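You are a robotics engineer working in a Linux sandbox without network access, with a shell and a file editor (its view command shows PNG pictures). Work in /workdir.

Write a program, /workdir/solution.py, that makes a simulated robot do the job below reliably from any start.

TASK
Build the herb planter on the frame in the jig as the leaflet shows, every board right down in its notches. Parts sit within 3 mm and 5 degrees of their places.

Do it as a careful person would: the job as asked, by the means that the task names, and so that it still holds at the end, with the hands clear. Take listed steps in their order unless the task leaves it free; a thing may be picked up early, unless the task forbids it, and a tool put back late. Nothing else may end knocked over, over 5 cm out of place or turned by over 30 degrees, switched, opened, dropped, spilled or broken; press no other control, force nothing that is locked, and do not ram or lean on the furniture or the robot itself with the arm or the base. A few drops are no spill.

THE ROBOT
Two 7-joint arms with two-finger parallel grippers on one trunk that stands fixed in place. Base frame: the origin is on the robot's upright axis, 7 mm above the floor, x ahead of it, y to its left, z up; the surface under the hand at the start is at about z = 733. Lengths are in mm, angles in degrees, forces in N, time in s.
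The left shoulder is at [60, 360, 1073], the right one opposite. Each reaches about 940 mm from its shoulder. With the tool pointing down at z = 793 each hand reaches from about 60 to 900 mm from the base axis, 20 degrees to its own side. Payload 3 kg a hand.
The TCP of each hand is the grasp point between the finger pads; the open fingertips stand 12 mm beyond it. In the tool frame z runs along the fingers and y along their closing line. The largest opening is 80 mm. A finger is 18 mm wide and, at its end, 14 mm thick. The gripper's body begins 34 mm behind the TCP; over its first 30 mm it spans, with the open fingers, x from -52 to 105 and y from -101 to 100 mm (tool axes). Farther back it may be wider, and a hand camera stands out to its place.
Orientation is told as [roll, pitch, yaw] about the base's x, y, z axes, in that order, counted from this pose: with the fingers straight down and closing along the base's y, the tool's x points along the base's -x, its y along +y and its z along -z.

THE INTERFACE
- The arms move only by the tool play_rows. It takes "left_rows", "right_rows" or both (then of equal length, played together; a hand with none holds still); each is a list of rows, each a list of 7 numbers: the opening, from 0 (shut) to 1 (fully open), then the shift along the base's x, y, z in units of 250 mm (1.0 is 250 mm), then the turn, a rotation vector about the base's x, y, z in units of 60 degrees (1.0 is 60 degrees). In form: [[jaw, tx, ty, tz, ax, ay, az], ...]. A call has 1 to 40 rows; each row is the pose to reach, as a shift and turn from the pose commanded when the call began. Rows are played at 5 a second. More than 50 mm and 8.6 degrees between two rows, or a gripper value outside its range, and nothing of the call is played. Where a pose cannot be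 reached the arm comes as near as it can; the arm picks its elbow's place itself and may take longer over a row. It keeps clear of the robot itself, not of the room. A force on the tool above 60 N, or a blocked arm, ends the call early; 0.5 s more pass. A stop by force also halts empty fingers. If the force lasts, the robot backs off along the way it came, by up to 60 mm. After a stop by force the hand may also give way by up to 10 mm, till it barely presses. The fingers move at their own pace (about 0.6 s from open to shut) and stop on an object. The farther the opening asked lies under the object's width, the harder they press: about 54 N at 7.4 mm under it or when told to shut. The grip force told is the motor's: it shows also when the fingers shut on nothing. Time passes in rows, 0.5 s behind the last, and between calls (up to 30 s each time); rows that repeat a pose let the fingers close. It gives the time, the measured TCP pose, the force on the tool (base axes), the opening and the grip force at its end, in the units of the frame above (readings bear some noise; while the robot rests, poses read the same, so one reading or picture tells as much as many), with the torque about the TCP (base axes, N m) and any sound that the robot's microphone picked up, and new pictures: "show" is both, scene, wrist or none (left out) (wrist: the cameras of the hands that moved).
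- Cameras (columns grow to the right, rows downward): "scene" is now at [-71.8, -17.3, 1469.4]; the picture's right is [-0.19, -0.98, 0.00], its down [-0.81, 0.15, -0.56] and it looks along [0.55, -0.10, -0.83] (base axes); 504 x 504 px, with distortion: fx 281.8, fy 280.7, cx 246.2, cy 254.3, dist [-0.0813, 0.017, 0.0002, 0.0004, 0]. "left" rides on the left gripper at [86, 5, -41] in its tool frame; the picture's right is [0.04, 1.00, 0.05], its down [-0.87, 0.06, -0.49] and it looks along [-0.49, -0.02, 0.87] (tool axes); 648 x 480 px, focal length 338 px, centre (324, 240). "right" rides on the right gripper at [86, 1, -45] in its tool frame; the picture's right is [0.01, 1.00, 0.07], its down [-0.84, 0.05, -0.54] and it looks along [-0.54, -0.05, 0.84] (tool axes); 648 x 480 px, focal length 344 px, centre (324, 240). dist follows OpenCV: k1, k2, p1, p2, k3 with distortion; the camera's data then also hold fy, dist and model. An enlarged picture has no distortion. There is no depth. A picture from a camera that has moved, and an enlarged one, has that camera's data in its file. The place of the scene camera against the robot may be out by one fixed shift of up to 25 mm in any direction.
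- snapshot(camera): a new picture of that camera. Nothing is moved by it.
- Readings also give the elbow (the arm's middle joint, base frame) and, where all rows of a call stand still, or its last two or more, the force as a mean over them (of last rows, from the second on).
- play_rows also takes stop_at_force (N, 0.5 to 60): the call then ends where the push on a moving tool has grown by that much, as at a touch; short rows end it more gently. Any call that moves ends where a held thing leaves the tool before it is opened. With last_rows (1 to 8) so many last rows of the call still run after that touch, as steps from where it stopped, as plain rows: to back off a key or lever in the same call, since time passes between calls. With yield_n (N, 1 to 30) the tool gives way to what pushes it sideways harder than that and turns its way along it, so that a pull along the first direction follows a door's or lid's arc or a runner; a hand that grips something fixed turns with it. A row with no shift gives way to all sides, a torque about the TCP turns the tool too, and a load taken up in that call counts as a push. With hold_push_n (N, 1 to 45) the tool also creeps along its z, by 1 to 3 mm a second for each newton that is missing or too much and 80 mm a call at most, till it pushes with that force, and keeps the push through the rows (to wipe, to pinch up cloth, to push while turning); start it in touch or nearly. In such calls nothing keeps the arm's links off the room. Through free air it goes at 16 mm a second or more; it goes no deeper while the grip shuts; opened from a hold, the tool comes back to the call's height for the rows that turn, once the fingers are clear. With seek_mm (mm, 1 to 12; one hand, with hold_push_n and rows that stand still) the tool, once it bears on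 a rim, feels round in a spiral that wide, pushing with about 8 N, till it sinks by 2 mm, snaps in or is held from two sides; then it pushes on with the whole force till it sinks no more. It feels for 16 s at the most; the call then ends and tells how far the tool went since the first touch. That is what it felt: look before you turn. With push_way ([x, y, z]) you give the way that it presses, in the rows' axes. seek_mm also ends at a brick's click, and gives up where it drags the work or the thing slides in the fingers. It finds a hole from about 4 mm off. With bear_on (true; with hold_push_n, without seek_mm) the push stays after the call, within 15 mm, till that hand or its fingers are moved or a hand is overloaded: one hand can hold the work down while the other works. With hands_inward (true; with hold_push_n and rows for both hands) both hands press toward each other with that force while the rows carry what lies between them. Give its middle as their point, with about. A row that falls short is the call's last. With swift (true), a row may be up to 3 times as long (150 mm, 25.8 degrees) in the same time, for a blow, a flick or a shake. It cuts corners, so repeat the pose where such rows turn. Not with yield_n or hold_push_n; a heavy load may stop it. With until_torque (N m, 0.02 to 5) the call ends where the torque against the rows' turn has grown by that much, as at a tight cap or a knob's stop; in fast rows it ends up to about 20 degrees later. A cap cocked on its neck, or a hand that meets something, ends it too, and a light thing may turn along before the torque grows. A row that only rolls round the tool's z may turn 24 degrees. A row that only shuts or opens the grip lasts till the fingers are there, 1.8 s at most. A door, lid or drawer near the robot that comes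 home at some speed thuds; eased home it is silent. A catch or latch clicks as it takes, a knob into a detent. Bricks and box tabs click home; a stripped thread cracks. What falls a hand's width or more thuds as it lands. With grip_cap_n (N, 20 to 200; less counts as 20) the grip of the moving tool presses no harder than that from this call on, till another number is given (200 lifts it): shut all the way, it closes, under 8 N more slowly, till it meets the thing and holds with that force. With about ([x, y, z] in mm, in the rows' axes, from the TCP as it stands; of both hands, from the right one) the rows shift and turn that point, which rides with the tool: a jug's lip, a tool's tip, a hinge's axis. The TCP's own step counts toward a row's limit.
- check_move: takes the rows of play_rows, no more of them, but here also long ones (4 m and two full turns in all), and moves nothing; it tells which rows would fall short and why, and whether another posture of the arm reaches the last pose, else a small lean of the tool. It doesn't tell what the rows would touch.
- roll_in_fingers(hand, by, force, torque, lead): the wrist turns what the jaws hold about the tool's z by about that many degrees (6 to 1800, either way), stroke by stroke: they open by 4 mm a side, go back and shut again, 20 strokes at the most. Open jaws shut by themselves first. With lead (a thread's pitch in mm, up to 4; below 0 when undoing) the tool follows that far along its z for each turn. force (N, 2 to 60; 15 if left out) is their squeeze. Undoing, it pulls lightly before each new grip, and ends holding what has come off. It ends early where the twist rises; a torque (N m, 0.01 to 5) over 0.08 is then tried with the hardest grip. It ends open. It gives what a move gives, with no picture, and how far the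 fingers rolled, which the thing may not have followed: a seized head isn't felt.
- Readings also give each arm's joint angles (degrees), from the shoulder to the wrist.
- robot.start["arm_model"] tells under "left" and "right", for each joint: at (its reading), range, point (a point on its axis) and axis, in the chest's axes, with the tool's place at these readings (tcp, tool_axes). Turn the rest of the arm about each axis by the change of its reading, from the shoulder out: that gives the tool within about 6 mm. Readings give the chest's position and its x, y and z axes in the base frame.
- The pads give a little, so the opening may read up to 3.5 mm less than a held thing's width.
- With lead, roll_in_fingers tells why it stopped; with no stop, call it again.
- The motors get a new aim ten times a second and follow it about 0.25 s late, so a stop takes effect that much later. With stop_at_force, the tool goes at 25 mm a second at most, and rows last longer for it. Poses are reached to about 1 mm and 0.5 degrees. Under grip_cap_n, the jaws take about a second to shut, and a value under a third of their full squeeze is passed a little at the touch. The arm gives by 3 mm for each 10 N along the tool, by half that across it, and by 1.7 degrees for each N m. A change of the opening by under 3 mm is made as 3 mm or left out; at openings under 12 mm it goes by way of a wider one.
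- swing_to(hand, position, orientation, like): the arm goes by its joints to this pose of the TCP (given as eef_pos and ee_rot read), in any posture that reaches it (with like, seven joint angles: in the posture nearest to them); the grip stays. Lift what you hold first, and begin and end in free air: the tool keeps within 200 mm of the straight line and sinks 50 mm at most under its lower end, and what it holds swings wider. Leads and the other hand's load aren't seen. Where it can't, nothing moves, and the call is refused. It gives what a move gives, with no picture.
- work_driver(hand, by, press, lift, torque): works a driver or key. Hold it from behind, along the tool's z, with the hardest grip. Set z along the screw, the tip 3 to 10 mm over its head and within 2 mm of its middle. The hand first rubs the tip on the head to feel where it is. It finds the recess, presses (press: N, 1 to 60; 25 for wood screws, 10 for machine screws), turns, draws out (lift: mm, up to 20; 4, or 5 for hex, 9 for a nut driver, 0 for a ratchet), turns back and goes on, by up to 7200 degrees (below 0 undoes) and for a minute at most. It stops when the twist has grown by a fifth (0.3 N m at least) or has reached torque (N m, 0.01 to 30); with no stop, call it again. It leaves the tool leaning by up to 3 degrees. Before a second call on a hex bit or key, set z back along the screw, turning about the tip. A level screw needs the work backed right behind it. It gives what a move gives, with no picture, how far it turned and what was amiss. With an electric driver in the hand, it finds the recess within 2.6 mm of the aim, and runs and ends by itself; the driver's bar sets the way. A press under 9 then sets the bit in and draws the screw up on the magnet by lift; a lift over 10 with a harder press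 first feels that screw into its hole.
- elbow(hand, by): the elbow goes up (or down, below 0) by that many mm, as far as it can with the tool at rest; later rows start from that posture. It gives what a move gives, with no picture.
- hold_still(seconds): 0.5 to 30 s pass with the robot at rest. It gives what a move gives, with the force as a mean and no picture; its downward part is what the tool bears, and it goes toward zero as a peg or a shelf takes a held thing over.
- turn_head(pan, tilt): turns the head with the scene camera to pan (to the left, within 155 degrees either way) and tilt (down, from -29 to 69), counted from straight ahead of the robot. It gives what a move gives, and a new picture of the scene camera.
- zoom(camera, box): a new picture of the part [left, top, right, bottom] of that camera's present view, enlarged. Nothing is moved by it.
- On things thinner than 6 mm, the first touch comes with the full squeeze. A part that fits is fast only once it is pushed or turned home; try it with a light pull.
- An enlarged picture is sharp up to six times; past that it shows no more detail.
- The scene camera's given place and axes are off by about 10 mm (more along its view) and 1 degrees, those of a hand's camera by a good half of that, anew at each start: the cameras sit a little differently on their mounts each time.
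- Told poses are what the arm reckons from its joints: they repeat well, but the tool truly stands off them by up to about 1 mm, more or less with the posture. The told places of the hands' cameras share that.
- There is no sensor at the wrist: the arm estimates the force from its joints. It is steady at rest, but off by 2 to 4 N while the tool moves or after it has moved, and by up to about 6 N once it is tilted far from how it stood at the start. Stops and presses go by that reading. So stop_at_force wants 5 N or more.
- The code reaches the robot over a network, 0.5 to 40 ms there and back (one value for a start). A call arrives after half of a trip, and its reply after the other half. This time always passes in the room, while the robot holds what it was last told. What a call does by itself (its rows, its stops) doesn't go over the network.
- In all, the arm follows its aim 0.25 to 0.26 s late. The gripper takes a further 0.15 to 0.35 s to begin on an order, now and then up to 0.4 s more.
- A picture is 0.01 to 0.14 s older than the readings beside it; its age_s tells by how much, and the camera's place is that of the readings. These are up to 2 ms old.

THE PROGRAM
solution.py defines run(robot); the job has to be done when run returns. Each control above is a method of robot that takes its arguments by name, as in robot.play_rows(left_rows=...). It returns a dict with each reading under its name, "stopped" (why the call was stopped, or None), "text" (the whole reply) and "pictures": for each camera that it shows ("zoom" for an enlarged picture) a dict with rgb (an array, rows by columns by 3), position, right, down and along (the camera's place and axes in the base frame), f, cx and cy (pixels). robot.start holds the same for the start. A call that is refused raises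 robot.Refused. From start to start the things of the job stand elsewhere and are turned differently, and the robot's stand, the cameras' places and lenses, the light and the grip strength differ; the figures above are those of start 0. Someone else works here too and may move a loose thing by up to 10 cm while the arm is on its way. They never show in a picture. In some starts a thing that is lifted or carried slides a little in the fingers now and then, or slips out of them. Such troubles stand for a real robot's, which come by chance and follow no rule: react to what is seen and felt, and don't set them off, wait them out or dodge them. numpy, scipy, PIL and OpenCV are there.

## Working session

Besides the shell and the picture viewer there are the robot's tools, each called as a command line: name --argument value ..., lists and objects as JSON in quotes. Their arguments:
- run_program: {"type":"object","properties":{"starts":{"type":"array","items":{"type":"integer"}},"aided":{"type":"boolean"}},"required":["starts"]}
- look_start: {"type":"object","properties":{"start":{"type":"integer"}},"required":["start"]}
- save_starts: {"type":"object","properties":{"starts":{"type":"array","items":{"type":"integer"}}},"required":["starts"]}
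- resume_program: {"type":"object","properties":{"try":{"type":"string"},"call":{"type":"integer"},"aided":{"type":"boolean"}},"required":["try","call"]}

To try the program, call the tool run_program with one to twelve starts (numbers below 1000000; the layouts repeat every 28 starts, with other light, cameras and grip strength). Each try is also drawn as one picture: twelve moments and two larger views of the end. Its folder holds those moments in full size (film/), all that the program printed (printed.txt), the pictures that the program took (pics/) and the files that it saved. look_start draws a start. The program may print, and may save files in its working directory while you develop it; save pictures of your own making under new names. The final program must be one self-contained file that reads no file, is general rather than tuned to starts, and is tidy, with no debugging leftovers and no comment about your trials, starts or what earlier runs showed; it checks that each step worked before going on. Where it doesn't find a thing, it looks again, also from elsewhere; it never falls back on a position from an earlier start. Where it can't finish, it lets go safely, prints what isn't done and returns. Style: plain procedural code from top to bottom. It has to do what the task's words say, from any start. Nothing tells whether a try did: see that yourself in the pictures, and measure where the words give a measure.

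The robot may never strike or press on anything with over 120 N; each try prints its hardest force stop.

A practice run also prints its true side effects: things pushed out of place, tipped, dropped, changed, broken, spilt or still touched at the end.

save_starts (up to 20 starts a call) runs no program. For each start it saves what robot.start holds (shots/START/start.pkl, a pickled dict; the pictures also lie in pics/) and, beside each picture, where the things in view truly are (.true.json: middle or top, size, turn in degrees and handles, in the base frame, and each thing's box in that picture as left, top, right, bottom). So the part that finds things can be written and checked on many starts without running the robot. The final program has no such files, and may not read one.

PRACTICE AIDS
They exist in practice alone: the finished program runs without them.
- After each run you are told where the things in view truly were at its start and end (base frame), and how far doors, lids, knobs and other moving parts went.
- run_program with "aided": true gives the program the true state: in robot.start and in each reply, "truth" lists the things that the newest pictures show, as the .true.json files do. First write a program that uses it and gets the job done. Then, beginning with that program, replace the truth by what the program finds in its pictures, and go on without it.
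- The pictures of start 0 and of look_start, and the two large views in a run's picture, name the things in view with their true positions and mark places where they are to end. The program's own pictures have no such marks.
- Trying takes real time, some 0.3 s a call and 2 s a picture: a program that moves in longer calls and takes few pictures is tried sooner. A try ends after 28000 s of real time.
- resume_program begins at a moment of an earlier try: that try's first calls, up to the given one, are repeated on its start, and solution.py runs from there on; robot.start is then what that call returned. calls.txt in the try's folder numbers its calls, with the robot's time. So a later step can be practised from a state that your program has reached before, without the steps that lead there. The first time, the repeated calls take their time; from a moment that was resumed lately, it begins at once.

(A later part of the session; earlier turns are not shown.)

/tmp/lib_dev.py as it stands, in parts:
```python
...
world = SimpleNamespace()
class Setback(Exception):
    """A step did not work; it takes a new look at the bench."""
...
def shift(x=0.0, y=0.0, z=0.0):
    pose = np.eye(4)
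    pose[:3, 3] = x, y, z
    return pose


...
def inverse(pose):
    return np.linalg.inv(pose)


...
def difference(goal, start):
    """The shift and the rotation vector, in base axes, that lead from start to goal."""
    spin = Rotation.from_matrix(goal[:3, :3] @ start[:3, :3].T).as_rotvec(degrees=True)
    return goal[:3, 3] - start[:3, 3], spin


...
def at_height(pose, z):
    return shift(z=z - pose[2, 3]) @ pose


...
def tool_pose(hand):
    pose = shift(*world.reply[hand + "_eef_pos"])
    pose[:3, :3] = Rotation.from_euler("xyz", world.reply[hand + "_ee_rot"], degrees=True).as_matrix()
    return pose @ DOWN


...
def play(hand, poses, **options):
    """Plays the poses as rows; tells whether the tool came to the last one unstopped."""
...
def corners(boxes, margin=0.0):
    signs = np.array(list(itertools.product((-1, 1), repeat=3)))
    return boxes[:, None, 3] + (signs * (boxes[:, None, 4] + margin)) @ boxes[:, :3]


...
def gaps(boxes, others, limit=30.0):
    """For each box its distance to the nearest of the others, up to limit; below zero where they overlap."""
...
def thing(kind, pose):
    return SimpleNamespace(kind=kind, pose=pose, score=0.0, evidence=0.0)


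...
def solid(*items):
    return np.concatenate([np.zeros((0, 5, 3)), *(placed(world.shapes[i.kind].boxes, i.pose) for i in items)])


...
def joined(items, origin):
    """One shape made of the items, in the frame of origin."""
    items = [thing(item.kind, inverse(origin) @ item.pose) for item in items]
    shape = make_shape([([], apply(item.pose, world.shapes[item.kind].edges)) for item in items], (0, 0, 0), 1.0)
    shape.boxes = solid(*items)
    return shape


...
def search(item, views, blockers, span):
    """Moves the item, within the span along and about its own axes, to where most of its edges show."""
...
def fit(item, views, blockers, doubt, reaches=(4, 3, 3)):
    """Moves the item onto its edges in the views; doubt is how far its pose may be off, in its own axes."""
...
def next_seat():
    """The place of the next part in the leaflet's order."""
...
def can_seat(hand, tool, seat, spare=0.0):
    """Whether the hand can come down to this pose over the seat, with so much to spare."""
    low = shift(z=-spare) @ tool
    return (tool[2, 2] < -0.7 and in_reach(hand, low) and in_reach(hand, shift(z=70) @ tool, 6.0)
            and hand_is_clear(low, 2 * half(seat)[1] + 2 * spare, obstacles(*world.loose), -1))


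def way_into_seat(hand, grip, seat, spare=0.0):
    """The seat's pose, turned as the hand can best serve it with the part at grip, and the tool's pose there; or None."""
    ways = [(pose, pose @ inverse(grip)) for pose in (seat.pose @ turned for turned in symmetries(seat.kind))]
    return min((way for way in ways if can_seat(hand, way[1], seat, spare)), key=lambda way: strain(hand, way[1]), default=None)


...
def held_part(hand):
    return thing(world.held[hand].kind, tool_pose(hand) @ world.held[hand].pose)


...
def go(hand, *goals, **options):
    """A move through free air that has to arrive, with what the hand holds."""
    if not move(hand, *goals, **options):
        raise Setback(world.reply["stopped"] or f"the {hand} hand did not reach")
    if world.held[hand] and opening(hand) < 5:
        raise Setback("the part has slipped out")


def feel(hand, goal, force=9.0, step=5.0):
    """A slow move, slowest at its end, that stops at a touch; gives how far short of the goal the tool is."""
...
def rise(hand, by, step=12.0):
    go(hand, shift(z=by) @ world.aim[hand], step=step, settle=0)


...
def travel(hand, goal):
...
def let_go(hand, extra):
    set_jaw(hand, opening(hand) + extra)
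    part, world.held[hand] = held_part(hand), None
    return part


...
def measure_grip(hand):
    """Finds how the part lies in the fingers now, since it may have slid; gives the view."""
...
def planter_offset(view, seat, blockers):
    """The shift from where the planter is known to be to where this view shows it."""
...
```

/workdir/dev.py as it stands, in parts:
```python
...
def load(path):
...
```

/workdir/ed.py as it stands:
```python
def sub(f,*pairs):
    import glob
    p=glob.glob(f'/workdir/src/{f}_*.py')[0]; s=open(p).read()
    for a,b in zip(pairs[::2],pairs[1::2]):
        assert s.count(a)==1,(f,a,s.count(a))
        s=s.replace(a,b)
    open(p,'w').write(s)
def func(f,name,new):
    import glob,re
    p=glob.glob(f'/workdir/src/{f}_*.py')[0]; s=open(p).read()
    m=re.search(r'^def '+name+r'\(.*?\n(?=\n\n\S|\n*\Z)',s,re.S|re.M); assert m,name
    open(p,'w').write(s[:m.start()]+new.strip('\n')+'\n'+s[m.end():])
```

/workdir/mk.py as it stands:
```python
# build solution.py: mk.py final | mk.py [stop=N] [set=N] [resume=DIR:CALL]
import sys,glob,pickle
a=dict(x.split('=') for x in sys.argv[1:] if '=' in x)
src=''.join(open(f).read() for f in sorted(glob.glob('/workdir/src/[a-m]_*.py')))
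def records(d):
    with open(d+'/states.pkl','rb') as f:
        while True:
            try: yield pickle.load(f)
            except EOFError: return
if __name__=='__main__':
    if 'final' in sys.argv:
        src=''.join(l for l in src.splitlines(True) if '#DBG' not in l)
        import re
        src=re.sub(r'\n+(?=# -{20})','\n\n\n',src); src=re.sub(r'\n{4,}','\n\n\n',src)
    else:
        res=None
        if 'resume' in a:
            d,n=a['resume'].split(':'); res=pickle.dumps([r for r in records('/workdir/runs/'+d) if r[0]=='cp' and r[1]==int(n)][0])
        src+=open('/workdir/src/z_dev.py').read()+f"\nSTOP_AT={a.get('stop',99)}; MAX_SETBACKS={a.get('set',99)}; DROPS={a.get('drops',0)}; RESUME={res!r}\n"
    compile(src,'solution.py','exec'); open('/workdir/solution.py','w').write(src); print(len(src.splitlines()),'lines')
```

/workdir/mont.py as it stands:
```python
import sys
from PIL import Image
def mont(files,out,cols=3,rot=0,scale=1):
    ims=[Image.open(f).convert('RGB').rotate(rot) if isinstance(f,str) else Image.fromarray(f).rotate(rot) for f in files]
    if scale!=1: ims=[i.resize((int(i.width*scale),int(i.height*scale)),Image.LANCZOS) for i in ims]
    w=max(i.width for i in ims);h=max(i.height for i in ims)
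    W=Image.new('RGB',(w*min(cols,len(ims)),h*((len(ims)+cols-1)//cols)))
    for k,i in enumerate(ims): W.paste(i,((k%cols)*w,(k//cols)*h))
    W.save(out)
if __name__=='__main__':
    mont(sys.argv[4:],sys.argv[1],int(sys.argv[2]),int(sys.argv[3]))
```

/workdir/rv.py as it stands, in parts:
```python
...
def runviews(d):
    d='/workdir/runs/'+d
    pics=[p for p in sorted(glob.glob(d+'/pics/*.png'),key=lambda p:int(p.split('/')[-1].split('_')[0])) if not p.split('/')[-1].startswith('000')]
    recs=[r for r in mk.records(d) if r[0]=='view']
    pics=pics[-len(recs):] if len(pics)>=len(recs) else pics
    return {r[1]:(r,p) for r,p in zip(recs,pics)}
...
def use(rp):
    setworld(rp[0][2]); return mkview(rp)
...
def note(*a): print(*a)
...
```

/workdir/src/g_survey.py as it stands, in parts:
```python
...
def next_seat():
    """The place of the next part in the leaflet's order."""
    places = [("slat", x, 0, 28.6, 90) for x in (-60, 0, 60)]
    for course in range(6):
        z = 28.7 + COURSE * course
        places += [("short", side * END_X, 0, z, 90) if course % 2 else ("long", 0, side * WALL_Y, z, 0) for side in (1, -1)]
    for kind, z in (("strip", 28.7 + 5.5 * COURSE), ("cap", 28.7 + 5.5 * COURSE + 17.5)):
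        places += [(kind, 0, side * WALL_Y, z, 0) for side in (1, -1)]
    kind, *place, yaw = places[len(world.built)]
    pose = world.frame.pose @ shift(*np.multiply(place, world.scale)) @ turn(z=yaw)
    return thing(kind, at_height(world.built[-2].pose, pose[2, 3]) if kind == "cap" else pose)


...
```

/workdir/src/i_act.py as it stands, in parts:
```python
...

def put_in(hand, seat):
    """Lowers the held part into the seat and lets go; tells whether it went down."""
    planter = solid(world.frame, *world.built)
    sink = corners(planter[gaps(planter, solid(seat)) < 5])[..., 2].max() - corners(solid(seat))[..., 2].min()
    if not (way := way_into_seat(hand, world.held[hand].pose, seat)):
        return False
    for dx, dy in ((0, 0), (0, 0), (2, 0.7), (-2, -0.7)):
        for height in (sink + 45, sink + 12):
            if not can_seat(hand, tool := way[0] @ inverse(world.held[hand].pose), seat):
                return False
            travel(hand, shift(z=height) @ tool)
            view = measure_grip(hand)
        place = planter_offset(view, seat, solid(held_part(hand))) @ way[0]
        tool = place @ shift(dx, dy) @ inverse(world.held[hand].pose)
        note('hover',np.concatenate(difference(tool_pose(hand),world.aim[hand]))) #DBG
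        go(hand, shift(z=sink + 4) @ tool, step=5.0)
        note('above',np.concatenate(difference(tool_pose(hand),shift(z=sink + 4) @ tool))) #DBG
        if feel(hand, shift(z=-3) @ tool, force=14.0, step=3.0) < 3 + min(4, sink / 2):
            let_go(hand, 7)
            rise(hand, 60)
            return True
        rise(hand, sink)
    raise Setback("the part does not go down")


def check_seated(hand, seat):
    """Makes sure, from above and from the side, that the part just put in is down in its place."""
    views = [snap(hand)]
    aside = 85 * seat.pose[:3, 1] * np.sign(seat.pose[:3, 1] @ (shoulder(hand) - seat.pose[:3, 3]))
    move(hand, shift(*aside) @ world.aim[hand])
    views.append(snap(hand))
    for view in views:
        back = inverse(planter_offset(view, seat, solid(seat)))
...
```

View /tmp/v.png

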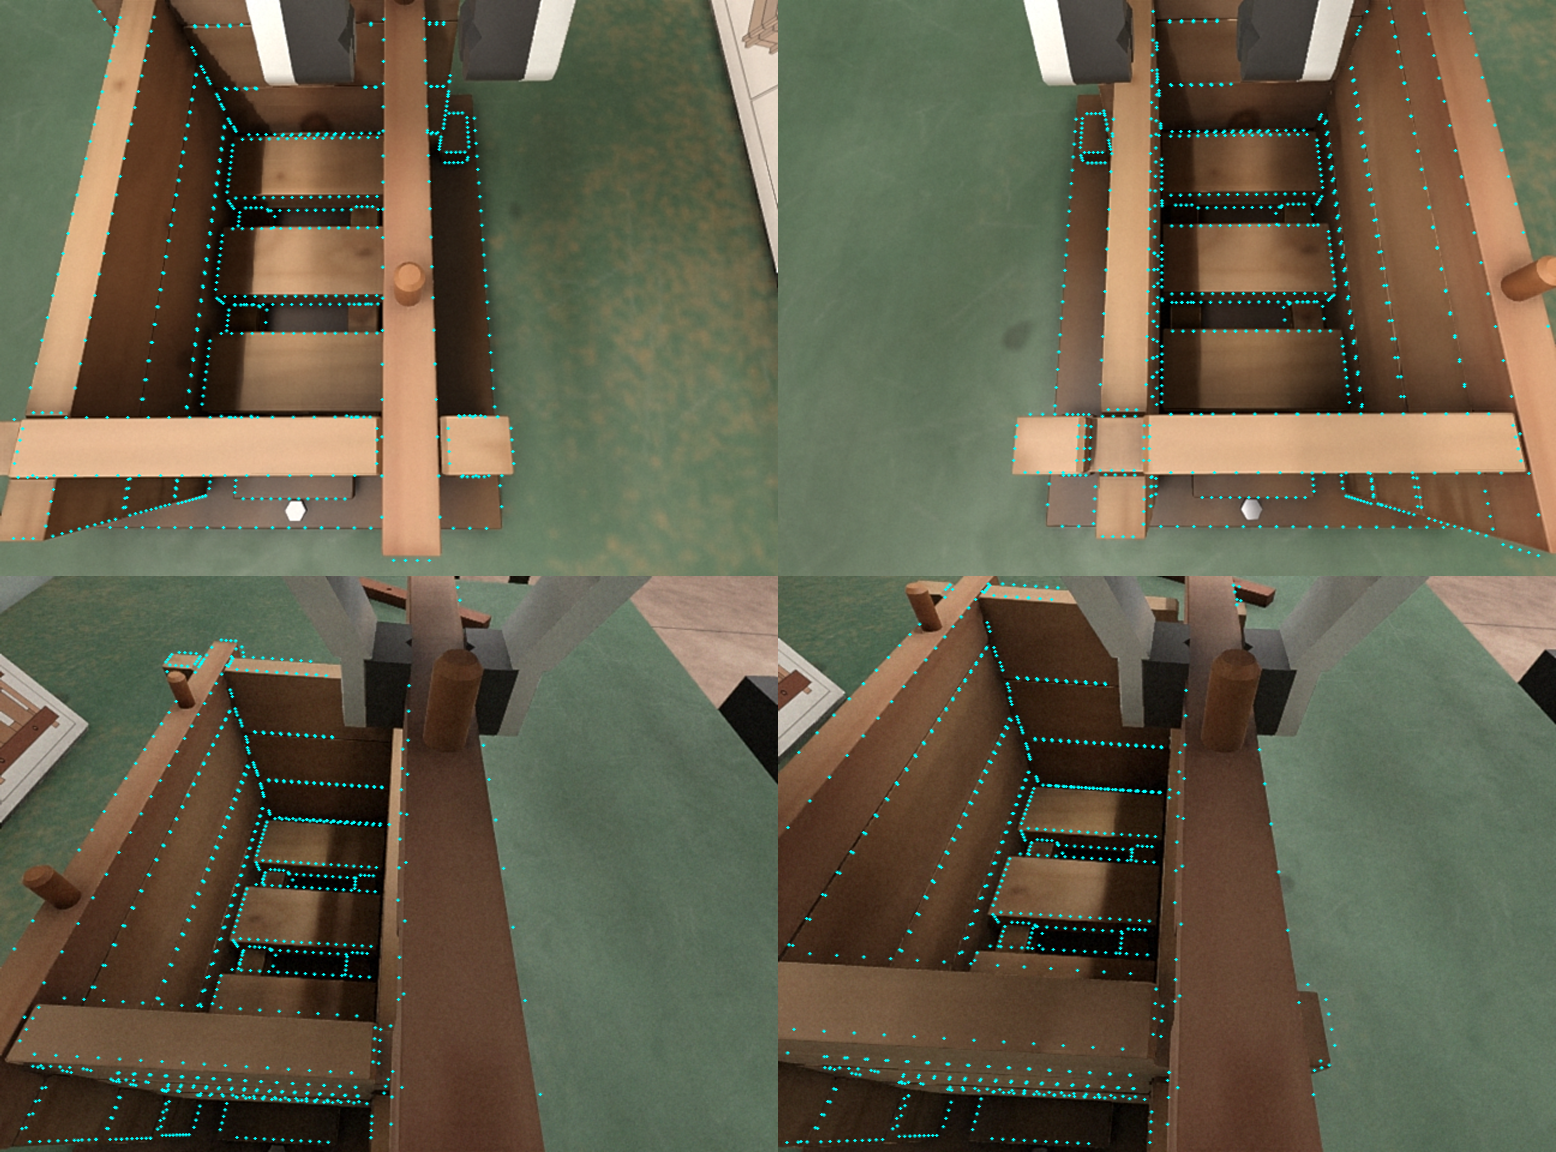

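```bash
cd /workdir && cat > t47.py <<'E'
# top-vs-base lean before and after each placement
from rv import *
import dev,re
dev.note=lambda *a:None
np.set_printoptions(precision=1,suppress=True,linewidth=220,floatmode='fixed',sign=' ')
def nominal(n):
    keep=world.built; out=[]
    for k in range(n):
        world.built=list(out); out.append(next_seat())
    world.built=keep; return out
def off(views,items,others,at):
    world.shapes['p']=joined(items,at)
    s=fit(search(thing('p',at),views,others,[3.5,3.5,0,0,0,0]),views,others,[2,2,.01,.01,.01,.1],reaches=(4,3,3))
    return np.r_[difference(inverse(at)@s.pose,np.eye(4))[0][:2],s.score]
out=[]
for d in sys.argv[2:]:
    run=d[5:]; R=runviews(run); K=sorted(R); feel=None
    for l in open(d+'/log.txt'):
        c=int(l.split()[0]) if l.split() and l.split()[0].isdigit() else -1
        if ' feel ' in l: feel=[float(x) for x in l.split('[')[1].split(']')[0].split()]; aim=pl
        if ' planter ' in l or c<60: pl=[float(x) for x in l.split('[')[1].split(']')[0].split()] if ' planter [' in l else [0]*6
        if 'SEATED' in l and int(l.split()[4])>=7 and float(l.split()[-1])>.4:
            ks=[k for k in K if k<=c][-4:]; V=[use(R[k]) for k in ks]; use(R[ks[1]]); n=len(world.built); h=V[0].hand
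            N=nominal(n+1); seat=N.pop(); at=world.frame.pose.copy(); at[:3,3]=seat.pose[:3,3]
            held=solid(*[thing(world.held[h].kind,v.tool@world.held[h].pose) for v in V[:2]])
            k=(n-3)//2*2+1
            if n>=17: k=13
            r=[]
            for views,block in ((V[:2],held),(V[2:],solid(seat))):
                r.append(off(views,[world.frame,world.jig],np.concatenate([solid(*N),block]),at))
                r.append(off(views,N[k:],np.concatenate([solid(*N[:k]),block]),at))
            r.append(off(V[2:],[seat],solid(*N),at))
            F=world.frame.pose[:3,:3].T
            out.append(dict(run=run,n=n,hand=h,r=np.array(r),aim=F@seat.pose[:3,:3]@aim[:3],feel=F@feel[:3],toolz=F@V[1].tool[:3,2],call=c))
pickle.dump(out,open(sys.argv[1],'wb'))
E
(OMP_NUM_THREADS=1 python t47.py /tmp/a.pkl runs/026_* & OMP_NUM_THREADS=1 python t47.py /tmp/b.pkl runs/025_* ; wait)
cat > t48.py <<'E'
import pickle,numpy as np,sys
np.set_printoptions(precision=2,suppress=True,linewidth=220,floatmode='fixed',sign=' ')
D=sum((pickle.load(open(f,'rb')) for f in sys.argv[1:]),[])
r=np.array([d['r'] for d in D]); n=np.array([d['n'] for d in D]); aim=np.array([d['aim'] for d in D]); feel=np.array([d['feel'] for d in D]); tz=np.array([d['toolz'] for d in D])
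for k in range(7,19):
    m=n==k; mv=r[m,3,:2]-r[m,1,:2]; fin=r[m,4,:2]-r[m,2,:2]
    print(k,m.sum(),'moved',mv.mean(0),mv.std(0),np.abs(mv).max(0),'part-base',fin.mean(0),fin.std(0),np.abs(fin).max(0),'base',r[m,2,:2].std(0),'aim',aim[m,:2].std(0))
for d in D:
    q=d['r']
    if np.abs(q[3,:2]-q[1,:2]).max()>1.2: print(d['run'],d['call'],d['n'],d['hand'][0],'top',q[1],q[3],'base',q[0,:2],q[2,:2],'aim',d['aim'][:2],'feel',d['feel'],'tz',d['toolz'][:2])
E
python t48.py /tmp/a.pkl /tmp/b.pkl
```

```text
7 24 moved [ 0.12  0.20] [ 0.36  0.45] [ 0.81  1.24] part-base [-0.10  0.43] [ 0.52  0.47] [ 1.22  1.13] base [ 0.43  0.25] aim [ 0.49  0.42]
8 24 moved [ 0.16 -0.08] [ 0.33  0.45] [ 0.79  0.97] part-base [-0.07  0.26] [ 0.77  0.50] [ 1.52  1.39] base [ 0.39  0.32] aim [ 0.51  0.39]
9 24 moved [-0.39  0.15] [ 0.62  0.29] [ 1.64  0.83] part-base [-0.14  0.51] [ 0.77  0.59] [ 1.95  1.50] base [ 0.28  0.27] aim [ 0.44  0.53]
10 24 moved [ 0.29  0.00] [ 0.58  0.60] [ 1.14  1.33] part-base [ 0.03  0.46] [ 0.67  0.69] [ 1.40  1.78] base [ 0.46  0.35] aim [ 0.70  0.63]
11 24 moved [-0.10  0.02] [ 0.50  0.50] [ 1.55  1.34] part-base [-0.25  0.47] [ 0.61  0.61] [ 1.28  1.91] base [ 0.51  0.30] aim [ 0.71  0.48]
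12 24 moved [ 0.20 -0.10] [ 0.36  0.43] [ 0.89  1.27] part-base [-0.12  0.30] [ 0.65  0.62] [ 1.34  1.61] base [ 0.49  0.40] aim [ 0.76  0.50]
13 24 moved [-0.17 -0.03] [ 0.51  0.50] [ 1.08  1.15] part-base [ 0.02  0.47] [ 0.64  0.73] [ 1.34  1.92] base [ 0.41  0.42] aim [ 0.59  0.55]
14 24 moved [ 0.45 -0.04] [ 0.37  0.42] [ 1.40  0.95] part-base [ 0.21  0.42] [ 0.58  0.66] [ 1.25  1.60] base [ 0.47  0.42] aim [ 0.67  0.56]
15 24 moved [-0.19  0.05] [ 0.41  0.49] [ 1.23  1.06] part-base [-0.12  0.48] [ 1.03  0.56] [ 2.83  1.53] base [ 0.52  0.30] aim [ 0.67  0.51]
16 24 moved [-0.13 -0.28] [ 0.49  0.56] [ 1.03  2.49] part-base [-0.04  0.23] [ 1.17  0.70] [ 2.29  2.19] base [ 0.47  0.44] aim [ 0.67  0.51]
17 24 moved [-0.20  0.41] [ 0.23  0.32] [ 0.67  1.11] part-base [-0.56  0.93] [ 1.36  0.69] [ 3.60  2.02] base [ 0.79  0.30] aim [ 0.80  0.48]
18 24 moved [-0.07 -0.02] [ 0.24  0.32] [ 0.51  0.62] part-base [-0.78  0.98] [ 0.99  0.82] [ 3.29  2.66] base [ 0.33  0.33] aim [ 0.81  0.42]
026_start147 283 10 r top [-0.06 -0.16  0.60] [-0.52  1.15  0.67] base [-0.08 -0.37] [-0.35 -0.04] aim [-0.04 -0.38] feel [ 0.07  0.52  2.50] tz [ 0.00 -0.17]
026_start150 271 9 r top [ 1.52  0.60  0.67] [-0.12  1.43  0.61] base [-0.10  0.09] [-0.36  0.14] aim [ 0.12  0.97] feel [-0.29  0.06  2.46] tz [-0.00 -0.17]
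026_start152 459 14 l top [-0.34  0.63  0.60] [ 1.06  0.90  0.60] base [-0.21 -0.48] [ 0.14 -0.31] aim [ 0.53  0.07] feel [ 0.30  0.77  3.61] tz [-0.00  0.17]
026_start153 463 12 r top [ 1.44  0.74  0.71] [ 1.05  2.01  0.76] base [ 0.90  0.74] [ 0.74  0.96] aim [ 1.03  0.45] feel [-0.25  1.02  3.40] tz [ 0.34  0.01]
026_start157 308 9 r top [-0.00  0.93  0.62] [-1.56  1.37  0.64] base [-0.56  1.23] [-0.14  0.61] aim [-0.62 -0.05] feel [-0.14  0.51  1.99] tz [-0.00 -0.17]
026_start157 544 16 l top [-1.60  0.97  0.62] [-0.78 -1.52  0.53] base [-1.35  1.30] [-1.44  1.15] aim [-1.12  1.29] feel [ 0.18  0.19  2.69] tz [ 0.00  0.00]
026_start159 325 10 r top [-0.78  0.84  0.60] [-0.20 -0.48  0.61] base [-0.74 -0.27] [-0.50 -0.00] aim [-0.61  0.30] feel [-0.28  0.48  2.90] tz [ 0.00  0.17]
025_start126 220 7 r top [ 0.30  0.54  0.57] [ 0.30  1.78  0.61] base [ 0.18  0.66] [-0.03  0.48] aim [ 0.47  0.69] feel [-0.06  0.91  4.76] tz [ 0.35  0.01]
025_start126 305 11 r top [ 1.17  0.56  0.54] [ 0.40  1.90  0.57] base [ 0.31  0.35] [-0.30  0.80] aim [ 0.83  0.98] feel [-0.65  1.00  4.18] tz [ 0.35  0.01]
025_start131 410 11 r top [-0.17  0.88  0.58] [-1.71  0.60  0.61] base [-0.04 -0.08] [-0.19  0.01] aim [-0.19  0.31] feel [-0.61  0.85  4.42] tz [ 0.33 -0.00]
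025_start144 584 15 r top [ 0.72  0.77  0.65] [-0.51  0.08  0.51] base [ 0.46 -0.19] [ 0.16 -0.39] aim [ 0.62  0.18] feel [-0.36  0.66  2.52] tz [ 0.35  0.01]
```

```bash
cd /workdir && cp -r src src_bak5 && cat > e55.py <<'E'
from ed import *
func('i','put_in','''
def put_in(hand, seat):
    """Lowers the held part into the seat and lets go; tells whether this grip served for that.

    The joints have play, so the part enters where the planter is seen and draws it plumb on the way down.
    """
    planter = solid(world.frame, *world.built)
    sink = corners(planter[gaps(planter, solid(seat)) < 5])[..., 2].max() - corners(solid(seat))[..., 2].min()
    if not (way := way_into_seat(hand, world.held[hand].pose, seat)):
        return False
    for dx, dy in ((0, 0), (0, 0), (0, 1.8), (0, -1.8), (2.4, 0), (-2.4, 0)):
        for height in (sink + 45, sink + 12):
            if not can_seat(hand, tool := way[0] @ inverse(world.held[hand].pose), seat):
                return False
            travel(hand, shift(z=height) @ tool)
            view = measure_grip(hand)
        entry = planter_offset(view, seat, solid(held_part(hand))) @ way[0] @ shift(dx, dy) @ inverse(world.held[hand].pose)
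        home = shift(*seat.plumb - seat.pose[:3, 3]) @ way[0] @ shift(dx / 2) @ inverse(world.held[hand].pose)
        note('hover',np.concatenate(difference(tool_pose(hand),world.aim[hand]))) #DBG
        go(hand, shift(z=sink + 4) @ entry, step=5.0)
        note('above',np.concatenate(difference(tool_pose(hand),shift(z=sink + 4) @ entry))) #DBG
        if feel(hand, shift(z=-3) @ home, force=14.0, step=3.0) < 3 + min(4, sink / 2):
            rest = shift(*difference(home, tool_pose(hand))[0]) @ world.aim[hand]
            play(hand, [at_height(rest, tool_pose(hand)[2, 3] - 0.5)])
            note('eased',np.concatenate(difference(tool_pose(hand),home)),world.reply[hand+'_wrist_force']) #DBG
            let_go(hand, 7)
            note('opened',np.concatenate(difference(tool_pose(hand),home)),world.reply[hand+'_wrist_force']) #DBG
            rise(hand, 60)
            return True
        rise(hand, sink)
    raise Setback("the part does not go down")
''')
sub('g','''    """The place of the next part in the leaflet's order."""''','''    """Where the next part in the leaflet's order is to go; plumb is its exact place over the frame."""''',
'''    return thing(kind, at_height(world.built[-2].pose, pose[2, 3]) if kind == "cap" else pose)
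''','''    seat = thing(kind, at_height(world.built[-2].pose, pose[2, 3]) if kind == "cap" else pose)
    seat.plumb = pose[:3, 3]
    return seat
''')
E
python e55.py && python mk.py
```

```text
1776 lines
```

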